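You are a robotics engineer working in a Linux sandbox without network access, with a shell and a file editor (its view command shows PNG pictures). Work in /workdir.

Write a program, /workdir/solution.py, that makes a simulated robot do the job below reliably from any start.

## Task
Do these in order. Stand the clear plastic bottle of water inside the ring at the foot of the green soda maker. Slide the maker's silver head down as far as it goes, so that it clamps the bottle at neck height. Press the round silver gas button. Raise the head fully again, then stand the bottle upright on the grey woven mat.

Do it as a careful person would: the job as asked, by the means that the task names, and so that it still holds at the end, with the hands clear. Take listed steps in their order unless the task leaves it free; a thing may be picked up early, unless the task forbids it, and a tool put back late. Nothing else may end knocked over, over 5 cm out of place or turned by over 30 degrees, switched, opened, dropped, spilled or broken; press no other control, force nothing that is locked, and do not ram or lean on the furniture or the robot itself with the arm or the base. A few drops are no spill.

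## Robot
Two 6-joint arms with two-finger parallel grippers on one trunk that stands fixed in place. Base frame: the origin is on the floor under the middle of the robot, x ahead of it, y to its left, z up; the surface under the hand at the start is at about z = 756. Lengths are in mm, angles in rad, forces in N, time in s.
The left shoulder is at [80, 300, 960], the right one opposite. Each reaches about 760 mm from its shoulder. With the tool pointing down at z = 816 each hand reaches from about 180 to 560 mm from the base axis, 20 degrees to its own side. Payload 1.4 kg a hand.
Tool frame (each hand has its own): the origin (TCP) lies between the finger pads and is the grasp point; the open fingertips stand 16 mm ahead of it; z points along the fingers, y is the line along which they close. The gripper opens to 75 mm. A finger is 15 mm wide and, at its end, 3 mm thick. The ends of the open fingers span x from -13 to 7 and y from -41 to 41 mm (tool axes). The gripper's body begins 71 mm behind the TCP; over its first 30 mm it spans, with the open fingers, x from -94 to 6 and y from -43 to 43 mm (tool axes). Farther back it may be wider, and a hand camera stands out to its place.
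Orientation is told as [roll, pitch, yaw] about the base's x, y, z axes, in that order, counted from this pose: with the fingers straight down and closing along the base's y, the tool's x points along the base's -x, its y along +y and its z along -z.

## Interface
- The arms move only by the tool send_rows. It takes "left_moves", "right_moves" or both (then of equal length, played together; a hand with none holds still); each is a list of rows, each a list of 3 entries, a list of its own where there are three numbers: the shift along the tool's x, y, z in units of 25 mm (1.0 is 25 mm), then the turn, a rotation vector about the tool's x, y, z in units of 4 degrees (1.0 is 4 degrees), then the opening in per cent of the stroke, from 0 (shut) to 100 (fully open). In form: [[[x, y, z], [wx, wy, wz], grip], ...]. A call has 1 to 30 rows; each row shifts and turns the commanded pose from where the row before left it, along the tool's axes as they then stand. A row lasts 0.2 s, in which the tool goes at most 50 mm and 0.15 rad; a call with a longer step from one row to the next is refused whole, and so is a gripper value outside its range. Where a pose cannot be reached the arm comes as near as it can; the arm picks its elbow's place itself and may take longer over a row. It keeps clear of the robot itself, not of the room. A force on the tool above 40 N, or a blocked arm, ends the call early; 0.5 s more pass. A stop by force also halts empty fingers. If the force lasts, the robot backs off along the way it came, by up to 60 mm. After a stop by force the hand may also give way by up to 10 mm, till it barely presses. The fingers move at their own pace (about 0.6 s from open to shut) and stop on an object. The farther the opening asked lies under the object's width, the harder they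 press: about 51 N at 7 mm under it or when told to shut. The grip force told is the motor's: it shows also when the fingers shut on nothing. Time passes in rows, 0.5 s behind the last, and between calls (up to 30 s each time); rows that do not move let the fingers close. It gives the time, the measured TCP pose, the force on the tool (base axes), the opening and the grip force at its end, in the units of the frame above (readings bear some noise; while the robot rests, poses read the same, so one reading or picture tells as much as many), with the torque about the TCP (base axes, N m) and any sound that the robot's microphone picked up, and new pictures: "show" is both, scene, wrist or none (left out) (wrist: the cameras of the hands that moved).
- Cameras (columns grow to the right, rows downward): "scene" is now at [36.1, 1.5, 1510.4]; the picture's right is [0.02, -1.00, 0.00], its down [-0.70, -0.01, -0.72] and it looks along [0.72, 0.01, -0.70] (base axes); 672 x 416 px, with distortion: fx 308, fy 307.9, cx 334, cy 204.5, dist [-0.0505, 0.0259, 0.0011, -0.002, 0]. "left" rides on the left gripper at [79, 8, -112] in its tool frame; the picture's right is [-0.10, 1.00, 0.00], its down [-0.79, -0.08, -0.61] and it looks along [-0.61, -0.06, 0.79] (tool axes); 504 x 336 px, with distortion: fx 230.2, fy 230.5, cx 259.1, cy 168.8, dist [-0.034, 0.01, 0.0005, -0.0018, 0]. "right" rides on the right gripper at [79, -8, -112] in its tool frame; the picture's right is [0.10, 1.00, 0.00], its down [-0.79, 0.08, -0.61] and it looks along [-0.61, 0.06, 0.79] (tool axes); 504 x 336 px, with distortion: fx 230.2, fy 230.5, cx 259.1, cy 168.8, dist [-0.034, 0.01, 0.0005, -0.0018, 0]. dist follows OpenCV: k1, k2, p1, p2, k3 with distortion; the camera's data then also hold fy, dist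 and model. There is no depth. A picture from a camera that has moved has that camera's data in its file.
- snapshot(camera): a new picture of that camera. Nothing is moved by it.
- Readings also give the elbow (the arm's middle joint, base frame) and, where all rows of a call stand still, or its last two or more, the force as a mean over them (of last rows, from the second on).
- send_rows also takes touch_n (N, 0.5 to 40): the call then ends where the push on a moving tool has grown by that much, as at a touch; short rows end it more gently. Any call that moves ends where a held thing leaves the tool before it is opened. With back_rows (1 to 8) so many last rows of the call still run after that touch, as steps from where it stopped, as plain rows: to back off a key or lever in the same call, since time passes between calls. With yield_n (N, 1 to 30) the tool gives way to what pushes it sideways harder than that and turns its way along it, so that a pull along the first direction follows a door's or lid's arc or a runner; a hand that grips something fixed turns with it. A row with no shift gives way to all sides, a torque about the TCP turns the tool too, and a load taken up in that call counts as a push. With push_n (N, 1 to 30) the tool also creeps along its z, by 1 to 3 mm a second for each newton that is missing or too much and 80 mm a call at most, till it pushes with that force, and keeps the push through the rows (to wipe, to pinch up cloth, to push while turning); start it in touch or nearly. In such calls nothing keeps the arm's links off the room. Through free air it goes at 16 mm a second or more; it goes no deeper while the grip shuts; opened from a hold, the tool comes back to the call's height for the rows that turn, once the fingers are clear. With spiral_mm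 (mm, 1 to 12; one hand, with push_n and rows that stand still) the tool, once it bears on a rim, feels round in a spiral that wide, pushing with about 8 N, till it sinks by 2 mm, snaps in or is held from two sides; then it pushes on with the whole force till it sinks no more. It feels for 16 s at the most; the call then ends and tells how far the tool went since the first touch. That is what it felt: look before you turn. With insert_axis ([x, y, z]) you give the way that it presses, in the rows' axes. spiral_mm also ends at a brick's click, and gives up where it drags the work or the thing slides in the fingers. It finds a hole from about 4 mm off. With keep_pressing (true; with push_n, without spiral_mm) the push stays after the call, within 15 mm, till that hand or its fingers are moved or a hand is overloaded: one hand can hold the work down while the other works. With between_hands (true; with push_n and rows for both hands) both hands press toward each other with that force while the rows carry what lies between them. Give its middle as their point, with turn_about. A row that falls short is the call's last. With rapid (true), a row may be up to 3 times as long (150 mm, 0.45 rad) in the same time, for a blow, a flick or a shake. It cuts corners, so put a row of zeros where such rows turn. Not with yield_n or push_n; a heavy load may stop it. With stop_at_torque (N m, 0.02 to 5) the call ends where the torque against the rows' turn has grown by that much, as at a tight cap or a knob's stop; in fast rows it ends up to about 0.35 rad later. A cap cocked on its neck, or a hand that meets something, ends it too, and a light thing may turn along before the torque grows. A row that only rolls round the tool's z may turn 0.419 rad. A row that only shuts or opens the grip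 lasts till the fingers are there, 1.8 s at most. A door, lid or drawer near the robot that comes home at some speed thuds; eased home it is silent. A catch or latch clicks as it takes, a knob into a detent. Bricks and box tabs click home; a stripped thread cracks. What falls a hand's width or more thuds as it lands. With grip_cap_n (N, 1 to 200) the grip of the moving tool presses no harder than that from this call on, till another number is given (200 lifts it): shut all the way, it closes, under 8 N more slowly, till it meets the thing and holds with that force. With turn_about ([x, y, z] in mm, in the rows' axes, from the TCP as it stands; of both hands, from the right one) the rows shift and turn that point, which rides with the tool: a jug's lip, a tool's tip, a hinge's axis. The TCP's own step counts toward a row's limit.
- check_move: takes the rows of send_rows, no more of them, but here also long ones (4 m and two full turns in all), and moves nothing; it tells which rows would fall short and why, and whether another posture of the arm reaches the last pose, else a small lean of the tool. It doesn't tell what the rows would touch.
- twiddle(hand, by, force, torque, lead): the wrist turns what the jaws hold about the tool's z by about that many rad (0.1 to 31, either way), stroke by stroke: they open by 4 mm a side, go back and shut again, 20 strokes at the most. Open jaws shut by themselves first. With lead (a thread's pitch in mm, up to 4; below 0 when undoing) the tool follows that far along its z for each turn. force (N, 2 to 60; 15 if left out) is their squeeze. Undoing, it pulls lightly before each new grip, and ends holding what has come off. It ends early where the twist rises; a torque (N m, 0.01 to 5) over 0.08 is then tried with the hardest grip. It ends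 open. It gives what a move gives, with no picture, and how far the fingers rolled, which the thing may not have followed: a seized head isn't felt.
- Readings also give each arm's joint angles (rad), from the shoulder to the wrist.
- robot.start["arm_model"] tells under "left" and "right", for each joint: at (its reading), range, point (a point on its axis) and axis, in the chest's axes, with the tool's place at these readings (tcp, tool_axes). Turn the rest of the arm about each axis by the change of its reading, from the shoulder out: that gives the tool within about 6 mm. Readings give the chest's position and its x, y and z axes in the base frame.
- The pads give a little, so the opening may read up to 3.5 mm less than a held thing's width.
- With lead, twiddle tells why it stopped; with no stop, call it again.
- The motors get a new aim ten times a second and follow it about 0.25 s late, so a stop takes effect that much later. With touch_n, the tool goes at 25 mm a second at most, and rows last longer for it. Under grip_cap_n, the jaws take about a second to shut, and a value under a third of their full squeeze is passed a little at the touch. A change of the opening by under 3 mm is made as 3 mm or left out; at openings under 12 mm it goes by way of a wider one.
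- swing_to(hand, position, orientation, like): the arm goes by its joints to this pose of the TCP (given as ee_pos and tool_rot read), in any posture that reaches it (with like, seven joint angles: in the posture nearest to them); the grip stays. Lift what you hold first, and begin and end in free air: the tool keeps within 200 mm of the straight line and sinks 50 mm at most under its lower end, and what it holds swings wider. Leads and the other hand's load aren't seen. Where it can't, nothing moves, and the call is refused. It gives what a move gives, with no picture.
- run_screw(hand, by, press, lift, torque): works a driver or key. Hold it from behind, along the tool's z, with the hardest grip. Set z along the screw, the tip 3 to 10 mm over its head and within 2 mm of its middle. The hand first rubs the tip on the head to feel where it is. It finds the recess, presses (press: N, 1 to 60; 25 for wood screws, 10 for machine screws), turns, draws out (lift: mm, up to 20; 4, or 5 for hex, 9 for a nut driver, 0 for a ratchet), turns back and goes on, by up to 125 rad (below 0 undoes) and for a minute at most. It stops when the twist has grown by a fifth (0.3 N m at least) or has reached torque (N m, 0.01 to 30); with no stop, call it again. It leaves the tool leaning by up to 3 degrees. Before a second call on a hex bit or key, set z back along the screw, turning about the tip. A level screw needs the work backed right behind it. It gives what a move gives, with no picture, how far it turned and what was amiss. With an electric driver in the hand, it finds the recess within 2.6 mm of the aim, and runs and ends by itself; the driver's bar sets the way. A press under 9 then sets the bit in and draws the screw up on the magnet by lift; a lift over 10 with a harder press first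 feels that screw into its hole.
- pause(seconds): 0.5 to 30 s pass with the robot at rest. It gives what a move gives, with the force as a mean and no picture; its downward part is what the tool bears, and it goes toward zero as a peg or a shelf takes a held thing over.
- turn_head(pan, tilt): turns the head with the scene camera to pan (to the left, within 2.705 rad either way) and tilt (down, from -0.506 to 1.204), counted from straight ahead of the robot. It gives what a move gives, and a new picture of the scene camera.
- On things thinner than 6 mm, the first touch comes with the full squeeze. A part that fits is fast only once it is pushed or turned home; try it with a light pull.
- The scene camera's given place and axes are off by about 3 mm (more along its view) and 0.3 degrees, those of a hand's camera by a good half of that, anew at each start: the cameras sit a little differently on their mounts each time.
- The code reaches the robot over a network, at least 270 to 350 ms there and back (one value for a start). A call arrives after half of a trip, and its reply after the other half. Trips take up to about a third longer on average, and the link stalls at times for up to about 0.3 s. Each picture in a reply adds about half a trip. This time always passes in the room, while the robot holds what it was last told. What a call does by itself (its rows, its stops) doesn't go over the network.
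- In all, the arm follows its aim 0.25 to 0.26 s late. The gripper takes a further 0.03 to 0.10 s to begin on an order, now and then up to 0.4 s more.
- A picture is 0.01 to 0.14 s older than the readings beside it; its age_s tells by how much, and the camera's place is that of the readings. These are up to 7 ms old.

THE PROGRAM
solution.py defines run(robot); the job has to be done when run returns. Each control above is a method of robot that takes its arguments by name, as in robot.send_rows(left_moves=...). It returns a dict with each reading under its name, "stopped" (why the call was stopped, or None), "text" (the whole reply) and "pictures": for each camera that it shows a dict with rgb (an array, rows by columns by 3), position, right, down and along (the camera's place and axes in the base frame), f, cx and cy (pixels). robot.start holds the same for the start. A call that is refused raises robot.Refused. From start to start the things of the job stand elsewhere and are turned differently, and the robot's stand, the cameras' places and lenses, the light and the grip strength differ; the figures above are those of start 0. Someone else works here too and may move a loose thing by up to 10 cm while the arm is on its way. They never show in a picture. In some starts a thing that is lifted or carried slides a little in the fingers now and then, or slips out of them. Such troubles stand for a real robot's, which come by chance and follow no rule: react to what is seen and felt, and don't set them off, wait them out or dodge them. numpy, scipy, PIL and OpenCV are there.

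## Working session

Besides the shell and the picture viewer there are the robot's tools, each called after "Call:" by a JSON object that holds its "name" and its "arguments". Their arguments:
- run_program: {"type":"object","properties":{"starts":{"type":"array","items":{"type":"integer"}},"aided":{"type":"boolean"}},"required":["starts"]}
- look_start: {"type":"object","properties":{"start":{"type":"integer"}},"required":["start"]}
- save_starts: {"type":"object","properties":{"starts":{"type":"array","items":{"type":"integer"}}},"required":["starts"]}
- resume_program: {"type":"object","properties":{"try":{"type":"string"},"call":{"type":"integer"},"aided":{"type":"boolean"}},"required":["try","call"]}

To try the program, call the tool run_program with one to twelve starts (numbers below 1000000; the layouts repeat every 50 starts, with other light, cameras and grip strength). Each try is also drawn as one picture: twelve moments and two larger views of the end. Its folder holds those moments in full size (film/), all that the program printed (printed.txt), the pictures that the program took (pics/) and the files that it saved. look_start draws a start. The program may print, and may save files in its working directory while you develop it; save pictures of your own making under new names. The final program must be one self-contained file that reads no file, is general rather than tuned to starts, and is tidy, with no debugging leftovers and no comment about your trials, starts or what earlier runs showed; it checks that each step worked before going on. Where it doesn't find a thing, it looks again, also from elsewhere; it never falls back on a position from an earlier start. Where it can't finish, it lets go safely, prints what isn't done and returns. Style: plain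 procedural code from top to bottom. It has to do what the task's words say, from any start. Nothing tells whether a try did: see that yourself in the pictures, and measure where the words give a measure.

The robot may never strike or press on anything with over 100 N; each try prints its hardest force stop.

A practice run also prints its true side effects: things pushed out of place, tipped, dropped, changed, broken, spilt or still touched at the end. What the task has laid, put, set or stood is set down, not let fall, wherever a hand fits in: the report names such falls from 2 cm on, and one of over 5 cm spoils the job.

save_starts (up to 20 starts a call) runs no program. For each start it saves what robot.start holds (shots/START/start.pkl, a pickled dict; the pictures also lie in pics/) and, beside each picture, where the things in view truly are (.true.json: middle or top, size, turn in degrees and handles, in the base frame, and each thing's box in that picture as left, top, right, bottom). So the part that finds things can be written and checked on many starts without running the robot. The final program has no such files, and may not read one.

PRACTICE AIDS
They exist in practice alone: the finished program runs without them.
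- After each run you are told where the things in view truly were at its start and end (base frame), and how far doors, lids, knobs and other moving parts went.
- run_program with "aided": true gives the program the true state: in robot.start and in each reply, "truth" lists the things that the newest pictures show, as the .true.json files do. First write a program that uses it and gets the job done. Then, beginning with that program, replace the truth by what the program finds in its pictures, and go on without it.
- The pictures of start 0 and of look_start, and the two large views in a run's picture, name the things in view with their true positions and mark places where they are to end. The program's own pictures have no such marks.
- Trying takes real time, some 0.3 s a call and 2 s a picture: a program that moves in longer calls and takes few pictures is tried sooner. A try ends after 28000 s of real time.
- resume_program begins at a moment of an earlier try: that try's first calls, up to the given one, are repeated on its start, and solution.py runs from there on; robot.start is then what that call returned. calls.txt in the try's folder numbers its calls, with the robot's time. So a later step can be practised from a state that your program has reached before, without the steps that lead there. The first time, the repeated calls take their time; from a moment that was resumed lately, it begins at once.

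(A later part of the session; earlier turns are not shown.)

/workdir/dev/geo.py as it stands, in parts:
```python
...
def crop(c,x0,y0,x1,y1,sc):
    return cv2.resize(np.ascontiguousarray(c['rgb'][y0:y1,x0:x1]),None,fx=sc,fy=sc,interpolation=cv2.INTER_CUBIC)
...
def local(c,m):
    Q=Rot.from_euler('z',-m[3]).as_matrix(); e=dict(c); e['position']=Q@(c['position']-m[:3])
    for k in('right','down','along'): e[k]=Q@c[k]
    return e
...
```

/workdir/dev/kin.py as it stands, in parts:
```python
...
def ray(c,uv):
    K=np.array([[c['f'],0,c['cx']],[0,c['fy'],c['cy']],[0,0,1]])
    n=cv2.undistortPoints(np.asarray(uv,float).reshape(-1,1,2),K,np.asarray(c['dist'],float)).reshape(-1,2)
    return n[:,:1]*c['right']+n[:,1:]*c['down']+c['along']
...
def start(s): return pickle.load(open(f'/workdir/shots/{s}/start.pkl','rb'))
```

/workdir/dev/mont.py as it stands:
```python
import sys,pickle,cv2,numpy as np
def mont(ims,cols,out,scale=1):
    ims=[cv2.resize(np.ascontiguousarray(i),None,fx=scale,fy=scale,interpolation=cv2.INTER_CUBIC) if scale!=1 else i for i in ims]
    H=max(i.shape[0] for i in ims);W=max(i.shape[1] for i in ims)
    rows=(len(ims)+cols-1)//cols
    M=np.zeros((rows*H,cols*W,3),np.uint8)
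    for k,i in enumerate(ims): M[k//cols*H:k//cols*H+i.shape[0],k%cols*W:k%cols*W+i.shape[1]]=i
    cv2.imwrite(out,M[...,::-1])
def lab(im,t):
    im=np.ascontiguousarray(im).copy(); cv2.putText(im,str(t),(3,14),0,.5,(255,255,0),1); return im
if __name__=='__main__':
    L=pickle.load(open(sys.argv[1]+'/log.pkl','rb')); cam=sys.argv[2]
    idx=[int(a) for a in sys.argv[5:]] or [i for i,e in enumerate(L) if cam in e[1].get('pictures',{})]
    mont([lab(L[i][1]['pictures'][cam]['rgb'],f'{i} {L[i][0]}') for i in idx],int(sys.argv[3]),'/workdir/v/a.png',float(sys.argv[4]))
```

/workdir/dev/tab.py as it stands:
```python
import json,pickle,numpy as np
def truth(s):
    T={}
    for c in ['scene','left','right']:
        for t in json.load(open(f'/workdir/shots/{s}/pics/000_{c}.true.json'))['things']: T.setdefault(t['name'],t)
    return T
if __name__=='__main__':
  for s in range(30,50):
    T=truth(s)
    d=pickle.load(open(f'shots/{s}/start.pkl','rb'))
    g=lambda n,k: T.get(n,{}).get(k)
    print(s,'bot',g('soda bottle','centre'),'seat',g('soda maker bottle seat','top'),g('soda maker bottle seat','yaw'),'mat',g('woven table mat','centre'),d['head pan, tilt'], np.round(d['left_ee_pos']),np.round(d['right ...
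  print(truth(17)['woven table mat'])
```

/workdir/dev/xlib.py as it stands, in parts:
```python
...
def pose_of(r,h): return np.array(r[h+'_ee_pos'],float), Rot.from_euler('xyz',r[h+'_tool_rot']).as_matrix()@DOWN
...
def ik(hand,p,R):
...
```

```bash
cd /workdir; for i in 3 4 5 6 7; do echo "--- x$i"; cat dev/x$i.py; done; cat dev/t6.py
```

```text
--- x3
def run(robot):
    init(robot)
    try:
        lift('right')
        head(-0.25,0.95)
        b=np.array(thing('soda bottle')['centre']); seat=np.array(thing('soda maker bottle seat')['top'])
        R=aim(rad(45),0); h='right'
        go(h,[b[0],b[1],1100],R)
        go(h,[b[0],b[1],1020],R,show='both')
        go(h,[b[0],b[1],970],R,step=10); settle(h); snap()
        go(h,grip=0,hold=3,show='both',tag='close')
        go(h,[b[0],b[1],985],load=5.5,n=6,hold=2,show='both',tag='up'); settle(h,show='scene')
        go(h,[b[0],b[1],1004],n=4,hold=2,show='both',tag='up'); settle(h,show='scene')
        if thing('soda bottle')['foot_top_z'][0]<783: return
        go(h,[seat[0]-70,seat[1]-70,1004],step=15,hold=2,show='both'); settle(h,show='scene')
        if thing('soda bottle')['foot_top_z'][0]<783: return
        go(h,[seat[0],seat[1],1004],step=10,hold=2,show='both'); settle(h,show='scene')
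        for k in range(3):
            c=np.array(thing('soda bottle')['centre']); d=seat-c; d[2]=0
            go(h,A[h]['want'][0]+d*.7,n=2,hold=2,show='both',tag='fix'); settle(h,show='scene')
        for k in range(4):
            go(h,A[h]['want'][0]-[0,0,4],n=2,hold=2,show='scene',tag='down')
        for ld in (4,2.5,1,0):
            go(h,load=ld,n=2,hold=2,show='scene',tag='unload')
        go(h,grip=100,hold=3,show='both',tag='open')
        go(h,A[h]['want'][0]-90*R[:,2],step=10,show='both',tag='back')
    finally: save()
--- x4
def run(robot):
    init(robot)
    try:
        lift('right'); h='right'
        head(-0.1,0.75)
        go(h,[380,-250,1250],aim(rad(40),0))
        for g in (57,100,0):
            for roll in (0,90,-90):
                go(h,[290,60,1270],aim(rad(90),0,rad(roll)),grip=g,hold=3); snap()
            go(h,[290,60,1270],aim(rad(90),0,rad(45)),grip=g,hold=3); snap()
            go(h,[290,60,1270],aim(rad(90),0,rad(-45)),grip=g,hold=3); snap()
        print(robot.check_move(right_moves=[[[0,0,20],[0,0,0],0],[[0,0,-20],[0,0,0],0]]))
    finally: save()
--- x5
def run(robot):
    init(robot)
    try:
        h='right'; snap()
        seat=np.array(thing('soda maker bottle seat')['top']); btn=np.array(thing('soda maker gas button')['centre'])
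        R=aim(rad(35),rad(12))
        swing(h,[420,-170,1020],aim(rad(45),0))
        go(h,[430,-150,1150],R,grip=0)
        go(h,[seat[0]+5,seat[1],1135],R,hold=1); settle(h); snap()
        go(h,[seat[0]+5,seat[1],1115],R,step=8,hold=1,show='scene')
        for k in range(14):
            z=pose_of(S['r'],h)[0][2]
            go(h,[seat[0]+5,seat[1],z-6],load=-1.5*(k+1),n=3,hold=2,show='scene',tag='push')
            if thing('soda maker head')['now']>57.5 and k>7: break
        go(h,[seat[0]+5,seat[1],1090],load=0,hold=2,show='scene')
        go(h,[seat[0]+5,seat[1],1200],hold=2,show='scene')
        go(h,[btn[0],btn[1],1180],hold=2,show='both'); settle(h)
        go(h,[btn[0],btn[1],1162],step=6,hold=2,show='both')
        for k in range(8):
            r=go(h,[btn[0],btn[1],1160],load=-2*(k+1),n=3,hold=2,show='scene',tag='btn')
            if thing('soda maker gas button')['now']>2.5: print(r['text']); break
        go(h,[btn[0],btn[1],1190],load=0,hold=2,show='scene')
        go(h,[430,-150,1190],hold=2,show='scene')
    finally: save()
--- x6
def run(robot):
    init(robot)
    try:
        h='right'; snap()
        s=thing('soda maker bottle seat'); seat=np.array(s['top']); yaw=rad(s['yaw']+90)
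        swing(h,[430,-150,1150],aim(rad(35),rad(12)))
        go(h,[seat[0]+5,seat[1],1080],hold=1,grip=0)
        go(h,[seat[0]+5,seat[1],1066],step=8,hold=1,show='scene')
        go(h,load=-25,n=28,hold=0,show='scene',tag='push')
        swing(h,[seat[0]+5,seat[1],1120],aim(rad(35),rad(12)))
        az=yaw+rad(45); R=aim(az,rad(-3),rad(90)); z=aim(az)[:,2]; l=-aim(az)[:,1]
        P=seat+37*l+4*z; P[2]=1004-10+37.5+6
        go(h,P-110*z+[0,0,60],grip=100)
        go(h,P-100*z,R,hold=1); settle(h); go(h,show='both')
        go(h,P,step=12,hold=1); settle(h); go(h,show='both')
        go(h,P+[0,0,12],step=4,hold=1,show='both')
        for k in range(12):
            zz=pose_of(S['r'],h)[0][2]
            r=go(h,[P[0],P[1],zz+4],load=2*(k+1),n=3,hold=0,show='scene',tag='raise')
            if r['stopped'] or thing('soda maker head')['now']<1 or thing('soda maker bottle seat')['top'][2]>790: break
        go(h,load=0,hold=1,show='both')
    finally: save()
--- x7
def run(robot):
    init(robot)
    try:
        h='right'; snap()
        s=thing('soda maker bottle seat'); seat=np.array(s['top']); yaw=rad(s['yaw']+90)
        az=yaw+rad(45); R=aim(az,rad(-3),rad(90)); z=aim(az)[:,2]; l=-aim(az)[:,1]
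        P=seat+44*l+4*z; P[2]=1040
        swing(h,P,R)
        go(h,P+[0,0,10+57+15],step=10,hold=1,show='scene')
        for k in range(2,24,2):
            r=pulse(h,k)
            if r['stopped'] or thing('soda maker bottle seat')['top'][2]>790 or abs(thing('soda maker bottle seat')['top'][1]-seat[1])>10: break
    finally: save()
from geo import *
from mont import *
L=pickle.load(open('../runs/008_start0/log.pkl','rb'))
ims=[]
def rect(i,plane,off,sc=4):
    c=L[i][1]['pictures']['scene']; p,R=pose_of(L[i-1][1],'right')
    zz,aa=np.meshgrid(np.arange(30,-150,-1/sc),np.arange(-110,100,1/sc) if plane=='y' else np.arange(-80,80,1/sc))
    P=np.stack([aa,np.full_like(aa,off),zz] if plane=='y' else [np.full_like(aa,off),aa,zz],-1)
    uv=project(c,p+P@R.T).astype(np.float32); im=cv2.remap(c['rgb'],uv[...,0],uv[...,1],cv2.INTER_CUBIC)
    im=np.clip((im/255.)**.6*255,0,255).astype(np.uint8); ov=im.copy()
    a0=-110 if plane=='y' else -80
    for z in range(20,-150,-20): cv2.line(ov,((30-z)*sc,0),((30-z)*sc,im.shape[0]),(0,255,255),1); cv2.putText(ov,str(z),((30-z)*sc,30),0,.4,(255,255,0))
    for a in range(-100,100,20): cv2.line(ov,(0,(a-a0)*sc),(im.shape[1],(a-a0)*sc),(0,255,255),1); cv2.putText(ov,str(a),(0,(a-a0)*sc),0,.4,(255,255,0))
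    print(i,R.T@(c['position']-p))
    return lab(cv2.addWeighted(ov,.5,im,.5,0),f'{i} {plane}={off}')
ims=[rect(12,'y',22),rect(32,'y',5),rect(14,'x',-45),rect(24,'x',-45)]
mont(ims,2,'../v/a.png')
```

View /workdir/start0/pics/000_scene.png

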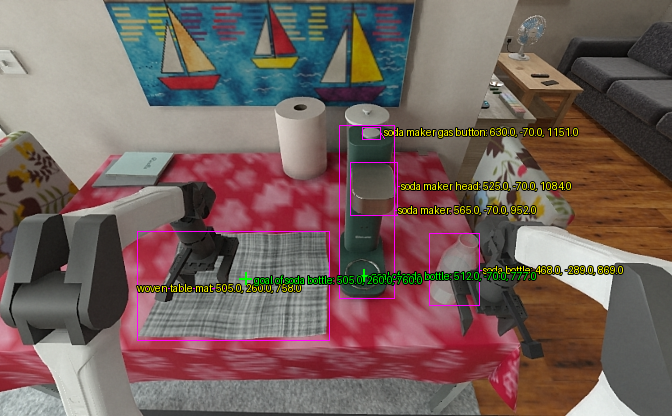

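```bash
cd /workdir; python - <<'E'
import pickle,sys
sys.path.insert(0,'dev')
from geo import *
from mont import *
L=pickle.load(open('runs/007_start0/log.pkl','rb'))
idx=[i for i,e in enumerate(L) if 'scene' in e[1].get('pictures',{})]
print([(i,L[i][0]) for i in idx])
sel=[idx[k] for k in (0,2,4,8,11,14,20,len(idx)-1)]
mont([lab(crop(L[i][1]['pictures']['scene'],200,20,440,300,2),f'{i} {L[i][0]}') for i in sel],4,'v/a.png')
E
```

```text
[(0, 'start'), (3, 'head'), (5, 'go'), (8, 'snap'), (9, 'close'), (10, 'up'), (11, 'settle'), (12, 'settle'), (13, 'up'), (14, 'go'), (15, 'settle'), (16, 'settle'), (17, 'settle'), (18, 'go'), (19, 'settle'), (20, 'settle'), (21, 'settle'), (22, 'fix'), (23, 'settle'), (24, 'settle'), (25, 'settle'), (26, 'fix'), (27, 'settle'), (28, 'settle'), (29, 'settle'), (30, 'fix'), (31, 'settle'), (32, 'settle'), (33, 'settle'), (34, 'down'), (35, 'down'), (36, 'down'), (37, 'down'), (38, 'unload'), (39, 'unload'), (40, 'unload'), (41, 'unload'), (42, 'open'), (43, 'back')]
```

View /workdir/v/a.png

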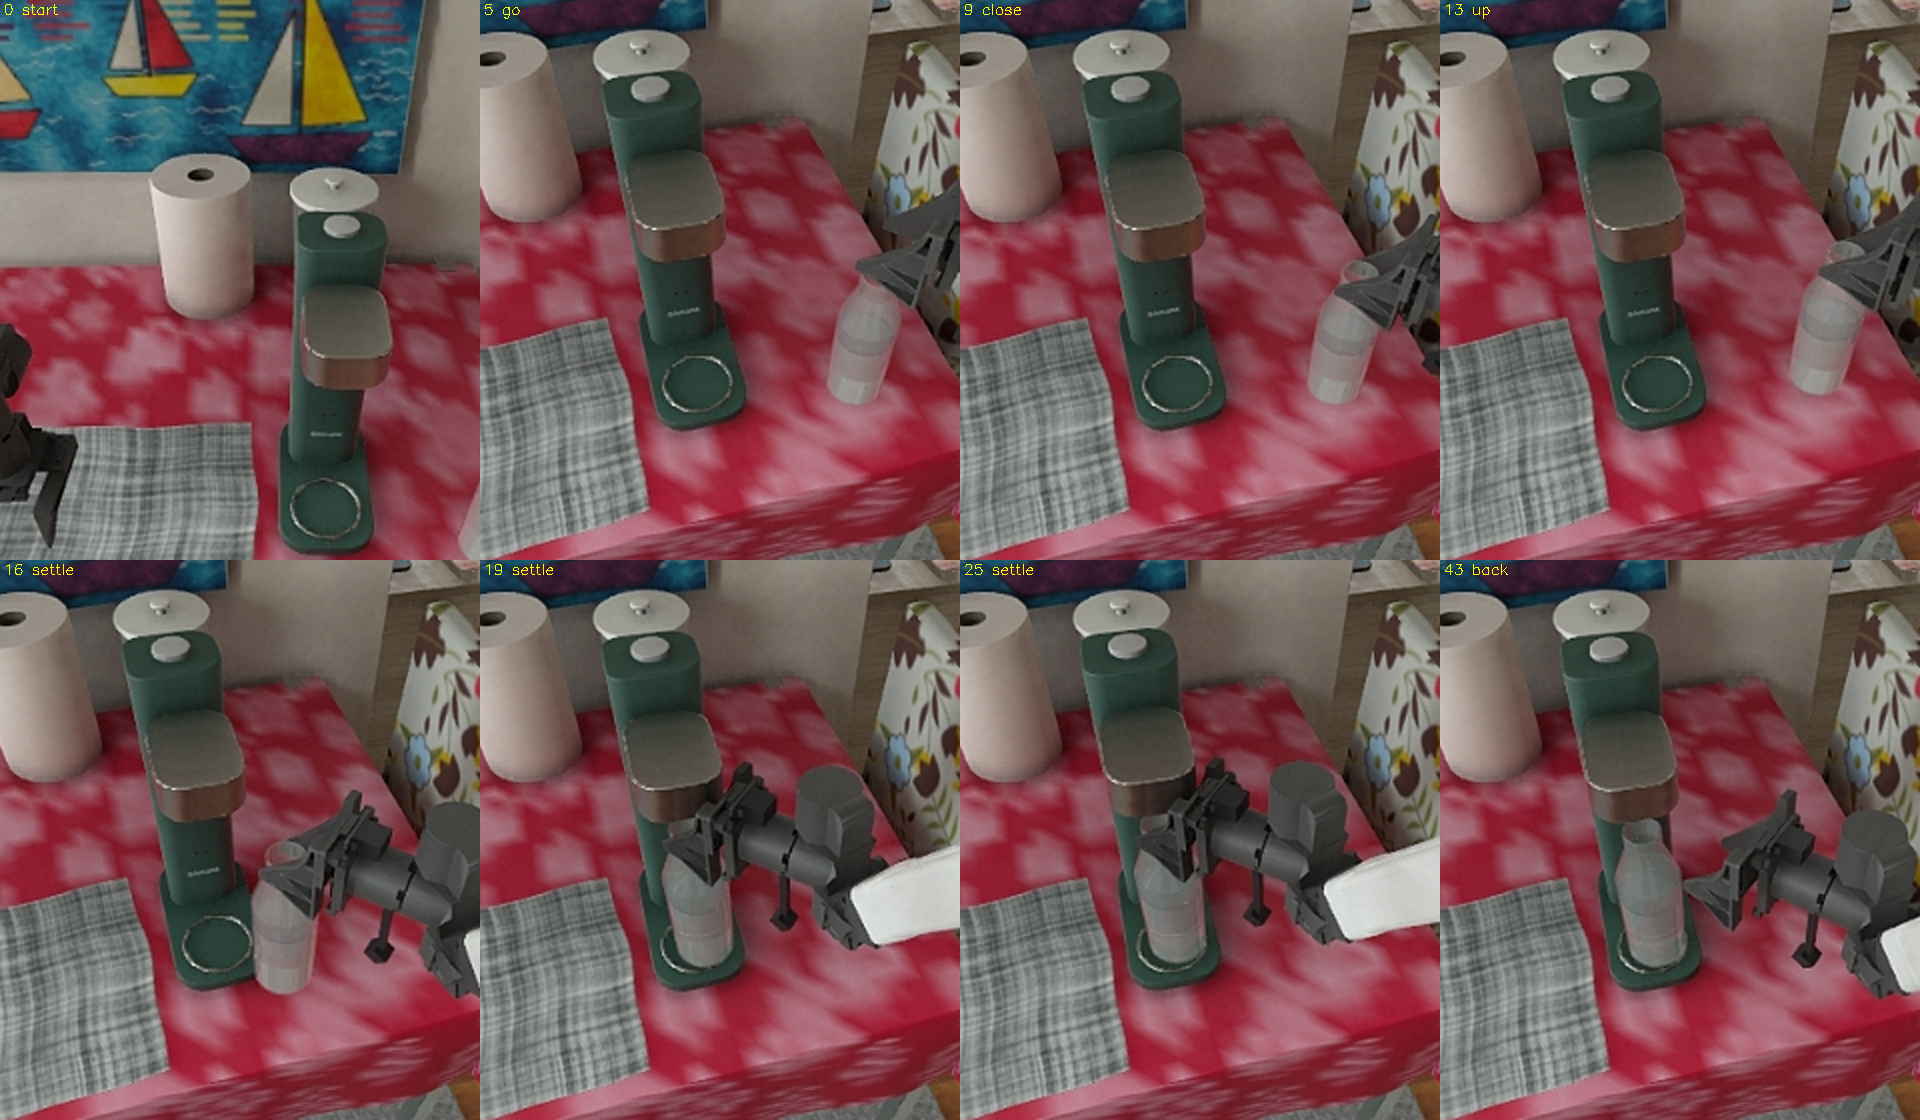

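```bash
cd /workdir; cat dev/errs.py; python - <<'E'
import pickle,sys
sys.path.insert(0,'dev')
from geo import *
from mont import *
L=pickle.load(open('runs/007_start0/log.pkl','rb'))
idx=[i for i,e in enumerate(L) if 'right' in e[1].get('pictures',{})]
print([(i,L[i][0]) for i in idx])
sel=[5,9,13,14,18,30,42,43]
mont([lab(L[i][1]['pictures']['right']['rgb'][::-1,::-1],f'{i} {L[i][0]}') for i in sel],4,'v/a.png')
print(L[43][1]['truth'])
E
```

```text
import sys,pickle; sys.path.insert(0,'/workdir/dev')
from xlib import *
L=pickle.load(open(sys.argv[1]+'/log.pkl','rb')); h=sys.argv[2]
for i in range(int(sys.argv[3]),min(len(L),int(sys.argv[4]))):
    t,r,a=L[i]; a=a[h]
    if h+'_ee_pos' not in r: continue
    p,R=pose_of(r,h); hd=[x['now'] for x in r.get('truth',[]) if x['name']=='soda maker head']
    print(i,t,r['time_s'],hd,p,a['cmd'][0]-p,np.degrees(ik(h,*a['cmd'])-ik(h,p,R)),r[h+'_ft_force'],r.get(h+'_mean force'),(r['stopped'] or '')[:18])
[(0, 'start'), (5, 'go'), (9, 'close'), (10, 'up'), (13, 'up'), (14, 'go'), (18, 'go'), (22, 'fix'), (26, 'fix'), (30, 'fix'), (42, 'open'), (43, 'back')]
[{'name': 'soda bottle', 'centre': [510.0, -68.0, 890.0], 'size': [80.0, 79.0, 225.0], 'yaw': 92.0, 'tilt': 1, 'foot_top_z': [777.0, 1003.0]}, {'name': 'soda maker bottle seat', 'top': [512.0, -63.0, 777.0], 'size': [80.0, 80.0], 'yaw': -92.0}, {'name': 'soda maker head', 'centre': [525.0, -64.0, 1084.0], 'handles': [[485.0, -62.0, 1084.0]], 'moves': 'slides', 'axis': [0.0, 0.0, -1.0], 'now': 0.7, 'shut_open': [0.0, 58.0]}, {'name': 'soda maker gas button', 'centre': [630.0, -68.0, 1151.0], 'handles': [[630.0, -68.0, 1154.0]], 'moves': 'slides', 'axis': [0.0, 0.0, -1.0], 'now': -0.0, 'shut_open': [0.0, 3.0]}, {'name': 'woven table mat', 'centre': [505.0, 260.0, 758.0], 'corners':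 [[351.0, 27.0, 758.0], [682.0, 41.0, 759.0], [665.0, 502.0, 758.0], [334.0, 488.0, 760.0]], 'top_z': 761.0, 'own_corners': [[665.0, 502.0, 758.0], [334.0, 488.0, 760.0], [351.0, 27.0, 758.0], [682.0, 41.0, 759.0]], 'lies_open': 1.0}, {'name': 'soda maker', 'centre': [565.0, -65.0, 952.0], 'size': [130.0, 230.0, 390.0], 'yaw': -92.0, 'tilt': 0, 'foot_top_z': [757.0, 1147.0]}]
```

View /workdir/v/a.png

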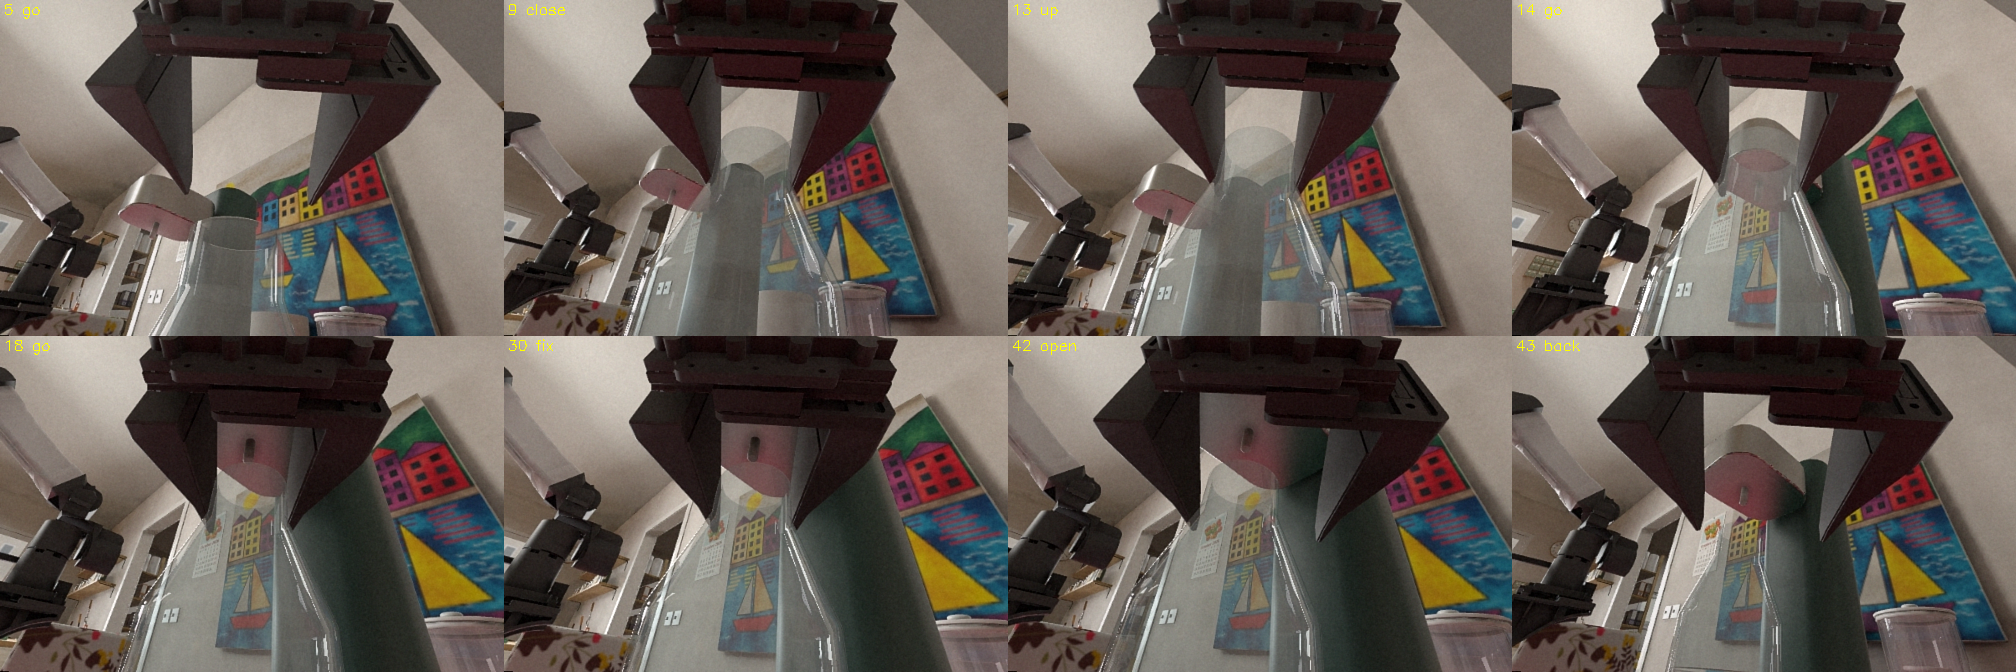

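```bash
cd /workdir; python - <<'E'
import sys,pickle; sys.path.insert(0,'/workdir/dev')
from xlib import *
np.set_printoptions(precision=2,suppress=True,linewidth=200,formatter={'float':'{:6.2f}'.format})
L=pickle.load(open('runs/007_start0/log.pkl','rb')); h='right'; q0=None
for i in range(1,44):
    t,r,a=L[i]; a=a[h]
    if h+'_ee_pos' not in r or t=='head': continue
    p,R=pose_of(r,h); q=ik(h,p,R)
    print(f'{i:2d} {t:7s}','dq',np.degrees(q-(q if q0 is None else q0)),'lag',np.degrees(ik(h,*a['cmd'])-q),'err',np.round(p-a['want'][0],1)); q0=q
E
```

```text
 1 lift    dq [  0.00   0.00   0.00   0.00   0.00   0.00] lag [ -0.20  -0.39   0.04  -0.28   0.16  -0.33] err [ -0.90   0.70  -1.60]
 2 lift    dq [  0.33 -20.41   0.22  -0.20  -0.27   0.15] lag [ -0.40  -0.04  -0.17  -0.08   0.26  -0.43] err [ -0.60   1.30  -1.40]
 4 go      dq [-20.14  26.53   9.19 -85.25  65.48  -0.50] lag [ -0.35   0.46  -0.41  -0.41   0.54   0.28] err [ -1.00   2.00  -0.90]
 5 go      dq [ -0.14   9.75  10.63 -21.24   0.20   0.02] lag [ -0.21   0.30   0.30  -0.11   0.34   0.26] err [  1.40   0.40   3.40]
 6 go      dq [ -0.15   9.60   4.44 -13.79   0.20  -0.01] lag [ -0.06   0.55   0.09  -0.39   0.14   0.27] err [  0.40   0.00   2.90]
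 7 settle  dq [  0.02   0.43   0.02  -0.38  -0.08   0.06] lag [ -0.13   0.56   0.14  -0.32   0.33   0.44] err [  0.80  -0.10   1.10]
 9 close   dq [ -0.06   0.24   0.04  -0.40   0.52   0.01] lag [ -0.07   0.32   0.10   0.08  -0.19   0.43] err [ -0.10   0.50   0.40]
10 up      dq [  0.07  -1.91  -0.48   4.58  -0.30  -0.32] lag [ -0.14  -2.43  -1.65  -4.36   0.12   0.75] err [ -1.20   0.90 -11.60]
11 settle  dq [ -0.04  -1.23  -0.23   0.22  -0.02   0.82] lag [ -0.18  -2.36  -1.82  -4.52   0.13   0.36] err [ -1.20   0.90  -3.20]
12 settle  dq [  0.06  -0.34  -0.34   0.20  -0.12  -0.21] lag [ -0.28  -2.19  -1.70  -4.83   0.27   0.34] err [  0.20   0.60   0.30]
13 up      dq [ -0.00  -3.78  -1.41   5.11   0.06  -0.04] lag [ -0.28  -2.16  -1.96  -4.58   0.21   0.38] err [ -0.50   0.90   0.00]
14 go      dq [ 29.13  -9.03   8.35  -0.22 -29.12   0.38] lag [ -0.13  -1.88  -1.28  -6.85   0.05  -0.01] err [  1.90   0.50   7.20]
15 settle  dq [ -0.16   0.01   0.30   0.04   0.16  -0.20] lag [  0.05  -1.46  -0.94  -7.30  -0.17  -0.14] err [  1.00  -0.50   4.90]
16 settle  dq [  0.14   0.29   0.60  -0.72  -0.19  -0.15] lag [  0.07  -1.34  -1.14  -7.01  -0.16  -0.17] err [ -0.40  -0.30   1.50]
17 settle  dq [ -0.03   0.08  -0.04   0.14   0.09  -0.01] lag [  0.14  -1.24  -1.19  -7.00  -0.28  -0.22] err [ -0.40  -0.30   0.70]
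18 go      dq [  9.20  16.38 -18.69   2.60  -9.03  -0.37] lag [  0.43  -1.24  -2.21  -7.14  -0.73   0.15] err [ -3.20  -3.10  -1.50]
19 settle  dq [  0.45   0.22  -0.36   0.34  -0.28   0.06] lag [  0.27  -1.04  -2.65  -7.23  -0.90   0.34] err [ -3.30   0.30  -2.10]
20 settle  dq [  0.06   0.37  -0.16  -0.54   0.29   0.14] lag [  0.14  -1.16  -3.01  -6.72  -1.43   0.41] err [ -3.00   1.80  -2.00]
21 settle  dq [  0.15   0.16  -0.52   0.56   0.02  -0.04] lag [ -0.12  -1.37  -2.88  -6.88  -1.92   0.54] err [ -2.10   3.50  -1.80]
22 fix     dq [ -0.02   0.39  -0.73   0.10   0.25   0.05] lag [ -0.20  -1.01  -3.19  -6.68  -2.06   0.48] err [ -4.00   4.10  -0.20]
23 settle  dq [ -0.03   0.31  -0.52  -0.02   0.09  -0.05] lag [ -0.47  -1.20  -2.90  -6.56  -2.75   0.61] err [ -2.00   4.70   1.00]
24 settle  dq [  0.06  -0.03   0.04  -0.06  -0.28   0.07] lag [ -0.80  -1.30  -2.75  -6.37  -3.14   0.66] err [ -1.80   4.60   1.20]
25 settle  dq [ -0.05  -0.03  -0.08   0.14  -0.00  -0.04] lag [ -1.07  -1.37  -2.50  -6.34  -3.59   0.76] err [ -1.40   4.20   1.50]
26 fix     dq [ -0.16  -0.00   0.01   0.04   0.09   0.02] lag [ -1.15  -1.32  -2.57  -6.35  -3.43   0.75] err [ -1.70   4.50   1.30]
27 settle  dq [ -0.23   0.08  -0.02  -0.16  -0.27   0.07] lag [ -1.27  -1.44  -2.38  -6.15  -3.48   0.76] err [ -0.00   2.20   1.40]
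28 settle  dq [ -0.42  -0.03  -0.08   0.20   0.13   0.08] lag [ -1.01  -1.52  -2.10  -6.18  -3.72   0.71] err [  1.50  -0.80   1.50]
29 settle  dq [  0.08   0.02   0.11  -0.26  -0.26   0.02] lag [ -0.92  -1.62  -1.96  -5.91  -3.68   0.65] err [  1.50  -0.70   1.50]
30 fix     dq [  0.09  -0.04  -0.01   0.05  -0.43  -0.01] lag [ -0.47  -1.78  -1.68  -6.06  -3.78   0.66] err [  4.10  -3.70   1.70]
31 settle  dq [  0.31  -0.11   0.30  -0.14  -0.82   0.01] lag [ -0.31  -1.90  -1.59  -5.80  -3.05   0.61] err [  3.50  -3.30   1.00]
32 settle  dq [  0.20   0.10   0.08   0.03   0.14   0.03] lag [ -0.29  -2.13  -1.51  -5.61  -2.61   0.52] err [  2.20  -1.50  -0.50]
33 settle  dq [  0.06  -0.05   0.23  -0.18  -0.06  -0.01] lag [ -0.28  -2.30  -1.65  -5.22  -2.10   0.45] err [  1.40  -1.40  -1.00]
34 down    dq [  0.09  -0.00   0.50  -0.64  -0.03   0.03] lag [ -0.37  -1.66  -1.82  -5.54  -2.07   0.42] err [ -0.20  -1.20   1.90]
35 down    dq [ -0.01   0.01   0.06  -0.01   0.14  -0.06] lag [ -0.36  -1.02  -1.55  -6.50  -2.20   0.48] err [ -0.60  -1.10   5.40]
36 down    dq [  0.06   0.46   0.34  -1.56   0.11   0.02] lag [ -0.42  -0.81  -1.58  -5.91  -2.31   0.46] err [ -0.90  -0.30   9.20]
37 down    dq [  0.04   0.61   0.17  -0.91   0.37   0.05] lag [ -0.46  -0.74  -1.45  -5.96  -2.68   0.42] err [ -1.40   0.90  10.40]
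38 unload  dq [  0.03   0.07   0.19  -0.13   0.31  -0.03] lag [ -0.49  -0.29  -1.21  -4.09  -2.99   0.44] err [ -2.70   1.60   9.00]
39 unload  dq [  0.01   0.36   0.02  -0.43  -0.01   0.20] lag [ -0.50  -0.12  -0.80  -1.91  -2.98   0.25] err [ -2.40   1.90   7.50]
40 unload  dq [ -0.02   0.15   0.02  -0.18   0.19   0.07] lag [ -0.48   0.25  -0.39   0.01  -3.17   0.18] err [ -2.60   2.20   6.80]
41 unload  dq [  0.02   0.06   0.04  -0.11  -0.02   0.05] lag [ -0.49   0.53  -0.14   1.29  -3.16   0.13] err [ -2.70   2.30   6.40]
42 open    dq [ -0.16   0.06  -0.05   0.51  -2.54   0.01] lag [ -0.33   0.47  -0.09   0.77  -0.62   0.11] err [  3.00  -4.30   4.30]
43 back    dq [ -8.30 -12.72  17.88  -3.23   7.27   0.01] lag [ -0.27  -0.99   0.53  -0.32   0.35   0.11] err [  7.30  -6.30  -6.80]
```

```bash
cd /workdir; cat dev/t4.py; echo ------; cat dev/t5.py; echo -----; cat dev/x1.py; cat shots/3/pics/000_right.true.json | head -c 1500
```

```text
from geo import *
from mont import *
from tab import truth
views,D,gm=pickle.load(open('fit1.pkl','rb'))
ims=[]
def show(c,b,sc):
    u=project(c,np.array([b,b+[0,0,225]])); ctr=u.mean(0).astype(int); x0,y0=max(0,ctr[0]-250//sc),max(0,ctr[1]-400//sc)
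    im=crop(c,x0,y0,x0+500//sc,y0+800//sc,sc); im0=im.copy()
    for z,r in PROF: draw(im,c,place(circ(0,r),z,[*b,0]),sc,(x0,y0))
    return cv2.addWeighted(im,.5,im0,.5,0)
for v in views:
    if v['hand'] and v['i'] in(14,15):
        c=moved(v['c'],v['d'],v['tcp']); ims.append(show(c,np.array([468-512,-289+70,-20.]),6))
    if not v['hand'] and v['i'] in(2,3,8):
        c=moved(v['c'],v['d']); T=truth(v['i']); ims.append(show(c,np.array(T['soda bottle']['centre'])-T['soda maker bottle seat']['top']-[0,0,112],8))
v=views[5]; c=moved(v['c'],v['d'],v['tcp']); im=crop(c,185,80,310,170,4)
for r,z in((46,2.5),(52,2.5)): draw(im,c,place(circ(0,r),z,[0,0,0,0]),4,(185,80))
ims.append(np.vstack([im,crop(c,185,80,310,170,4)]))
mont(ims,3,'../v/a.png')
------
from kin import *
np.set_printoptions(precision=2,suppress=True,linewidth=170)
import sys
L=pickle.load(open(f'../runs/{sys.argv[1]}/log.pkl','rb')); h=sys.argv[2]
m=L[0][1]['arm_model'][h]
for i,(tag,r,cmd) in enumerate(L):
    if h+'_ee_pos' not in r: continue
    p,R=pose_of(r,h); q=ik(h,p,R)[0]; qc=ik(h,*cmd[h])[0]
    if q is None or qc is None: continue
    _,_,pts=fk(m,r[h+'_joint angles']); F=np.array(r[h+'_ft_force']); T=np.array(r[h+'_torque'])
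    J=[]
    for k in (0,1,3,4,5,6):
        qq=np.array(r[h+'_joint angles']); p0,R0,_=fk(m,qq); qq[k]+=1e-4; p1,R1,_=fk(m,qq); J.append(np.r_[(p1-p0)/1e-4/1000,Rot.from_matrix(R1@R0.T).as_rotvec()/1e-4])
    tau=np.array(J)@np.r_[F,T]
    print(i,tag,'dq',np.degrees(q-qc),'tau',tau,'k',tau/(q-qc+1e-9))
-----
def run(robot):
    init(robot)
    try:
        lift('left'); lift('right')
        r=go('left',[420,300,1050],aim(0,0),show='both'); print(r['text']); print(r.keys())
        go('left',tag='still',hold=2); go('left',tag='still',hold=2)
        go('right',[330,-520,1050],aim(rad(-40),0),show='both')
        r=head(-0.1,0.9); print(r['text'])
        go('left',[430,130,1000],aim(rad(-45),0),show='both')
        go('left',[450,30,1000],aim(rad(-45),0),show='both')
        go('left',[480,60,1000],aim(rad(-80),rad(10)),show='both')
        go('left',[500,80,1100],aim(rad(-80),rad(40)),show='both')
        go('left',[500,80,900],aim(rad(-80),rad(50)),show='both')
        go('left',[500,30,830],aim(rad(-80),rad(50)),show='both')
        go('left',[440,50,850],aim(rad(-50),rad(60)),show='both')
        go('left',[440,100,1150],aim(rad(-45),rad(30)),show='both')
        go('left',[500,70,1230],aim(rad(-40),rad(30)),show='both')
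        go('left',[420,200,1100],aim(rad(-20),rad(20)))
        go('left',[400,-50,1050],aim(rad(-60),rad(30)),show='both')
        go('left',[420,-170,1000],aim(rad(-60),rad(20)),show='both')
        go('left',[420,200,1100],aim(rad(-20),rad(20)))
        r=snap('left'); print(r['text'],r.keys())
    finally: save()
{"time_s": 0.0, "things": [{"name": "soda bottle", "centre": [501.0, -236.0, 869.0], "size": [80.0, 79.0, 225.0], "yaw": -40.0, "tilt": 0, "foot_top_z": [757.0, 982.0], "box": [261, 203, 314, 281]}, {"name": "soda maker bottle seat", "top": [562.0, -20.0, 777.0], "size": [80.0, 80.0], "yaw": -90.0}, {"name": "soda maker head", "centre": [575.0, -20.0, 1084.0], "handles": [[535.0, -20.0, 1084.0]], "moves": "slides", "axis": [0.0, 0.0, -1.0], "now": 0.8, "shut_open": [0.0, 58.0]}, {"name": "soda maker gas button", "centre": [680.0, -20.0, 1151.0], "handles": [[680.0, -20.0, 1154.0]], "moves": "slides", "axis": [0.0, 0.0, -1.0], "now": -0.0, "shut_open": [0.0, 3.0]}, {"name": "woven table mat", "centre": [555.0, 310.0, 758.0], "corners": [[401.0, 77.0, 758.0], [732.0, 91.0, 759.0], [715.0, 552.0, 758.0], [384.0, 538.0, 760.0]], "top_z": 761.0, "own_corners": [[715.0, 552.0, 758.0], [384.0, 538.0, 760.0], [401.0, 77.0, 758.0], [732.0, 91.0, 759.0]], "lies_open": 1.0, "box": [414, 186, 515, 299]}, {"name": "soda maker", "centre": [615.0, -20.0, 952.0], "size": [130.0, 230.0, 390.0], "yaw": -90.0, "tilt": 0, "foot_top_z": [757.0, 1147.0], "box": [363, 226, 451, 340]}]}
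```

```bash
cd /workdir/dev; cat > t7.py <<'E'
from geo import *
from mont import *
from tab import truth
V=[]
for s in range(50):
    T=truth(s); d=start(s); seat=T['soda maker bottle seat']; m=np.array([*seat['top'][:2],0,np.radians(seat['yaw']+90)])
    V.append((s,local(d['pictures']['scene'],m),d['head pan, tilt'],m))
sift=cv2.SIFT_create(contrastThreshold=.02); F={}
def feat(s):
    if s not in F:
        im=cv2.resize(cv2.cvtColor(V[s][1]['rgb'],cv2.COLOR_RGB2GRAY),None,fx=2,fy=2,interpolation=cv2.INTER_CUBIC); k,d=sift.detectAndCompute(im,None); F[s]=((np.array([p.pt for p in k])+.5)/2-.5,d)
    return F[s]
P=[]
for a in range(50):
  for b in range(a):
    ca,cb=V[a][1],V[b][1]
    if np.linalg.norm(ca['position']-cb['position'])<95 or max(V[a][2][0],V[b][2][0])>0.3 : continue
    (ua,da),(ub,db)=feat(a),feat(b)
    M=[m for m,n in cv2.BFMatcher().knnMatch(da,db,2) if m.distance<.7*n.distance]
    if len(M)<5: continue
    ra=ray(ca,ua[[m.queryIdx for m in M]]); rb=ray(cb,ub[[m.trainIdx for m in M]])
    for x,y in zip(ra,rb):
        t=np.linalg.lstsq(np.c_[x,-y],cb['position']-ca['position'],rcond=None)[0]; p=ca['position']+t[0]*x; q=cb['position']+t[1]*y
        if np.linalg.norm(p-q)<10 and t.min()>0: P.append((p+q)/2)
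  if len(P)>15000: break
P=np.array(P); print(len(P))
import matplotlib; matplotlib.use('Agg'); import matplotlib.pyplot as plt
w=(abs(P[:,0])<900)&(abs(P[:,1])<1200)&(P[:,2]>300)&(P[:,2]<1200); P=P[w]
f,ax=plt.subplots(1,2,figsize=(18,8)); s=ax[0].scatter(-P[:,1],P[:,0],c=P[:,2],s=4,cmap='jet',vmin=500,vmax=1100); plt.colorbar(s); ax[0].grid(); ax[0].set_aspect(1)
ax[1].scatter(-P[:,1],P[:,2],c=P[:,0],s=4,cmap='jet'); ax[1].grid(); plt.savefig('../v/a.png',dpi=90)
E
python t7.py
```

```text
15934Traceback (most recent call last):
  File "/workdir/dev/t7.py", line 27, in <module>
    import matplotlib; matplotlib.use('Agg'); import matplotlib.pyplot as plt
    ^^^^^^^^^^^^^^^^^
ModuleNotFoundError: No module named 'matplotlib'
```

```bash
cd /workdir/dev; python - <<'E'
s=open('t7.py').read(); s=s[:s.index('import matplotlib')]
s+='''
w=(abs(P[:,0])<900)&(abs(P[:,1])<1000)&(P[:,2]>300)&(P[:,2]<1200); P=P[w]
im=np.full((900,2000,3),255,np.uint8); col=cv2.applyColorMap(np.clip((P[:,2]-500)/600*255,0,255).astype(np.uint8),cv2.COLORMAP_JET)[:,0]; c2=cv2.applyColorMap(np.clip((P[:,0]+500)/1000*255,0,255).astype(np.uint8),cv2.COLORMAP_JET)[:,0]
for v in range(-1000,1001,100):
    for o in (0,1000): cv2.line(im,(o+500-v//2,0),(o+500-v//2,900),(220,220,220)); cv2.putText(im,str(v),(o+500-v//2,890),0,.35,(0,0,0))
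    cv2.line(im,(0,450-v//2),(1000,450-v//2),(220,220,220)); cv2.putText(im,str(v),(0,450-v//2),0,.35,(0,0,0))
for z in range(300,1201,100): cv2.line(im,(1000,1200-z),(2000,1200-z),(220,220,220)); cv2.putText(im,str(z),(1000,1200-z),0,.35,(0,0,0))
for p,c,d in zip(P,col,c2):
    cv2.circle(im,(int(500-p[1]/2),int(450-p[0]/2)),1,c.tolist(),-1); cv2.circle(im,(int(1500-p[1]/2),int(1200-p[2])),1,d.tolist(),-1)
cv2.imwrite('../v/a.png',im)
'''
open('t7.py','w').write(s)
E
python t7.py
```

```text
15934
```

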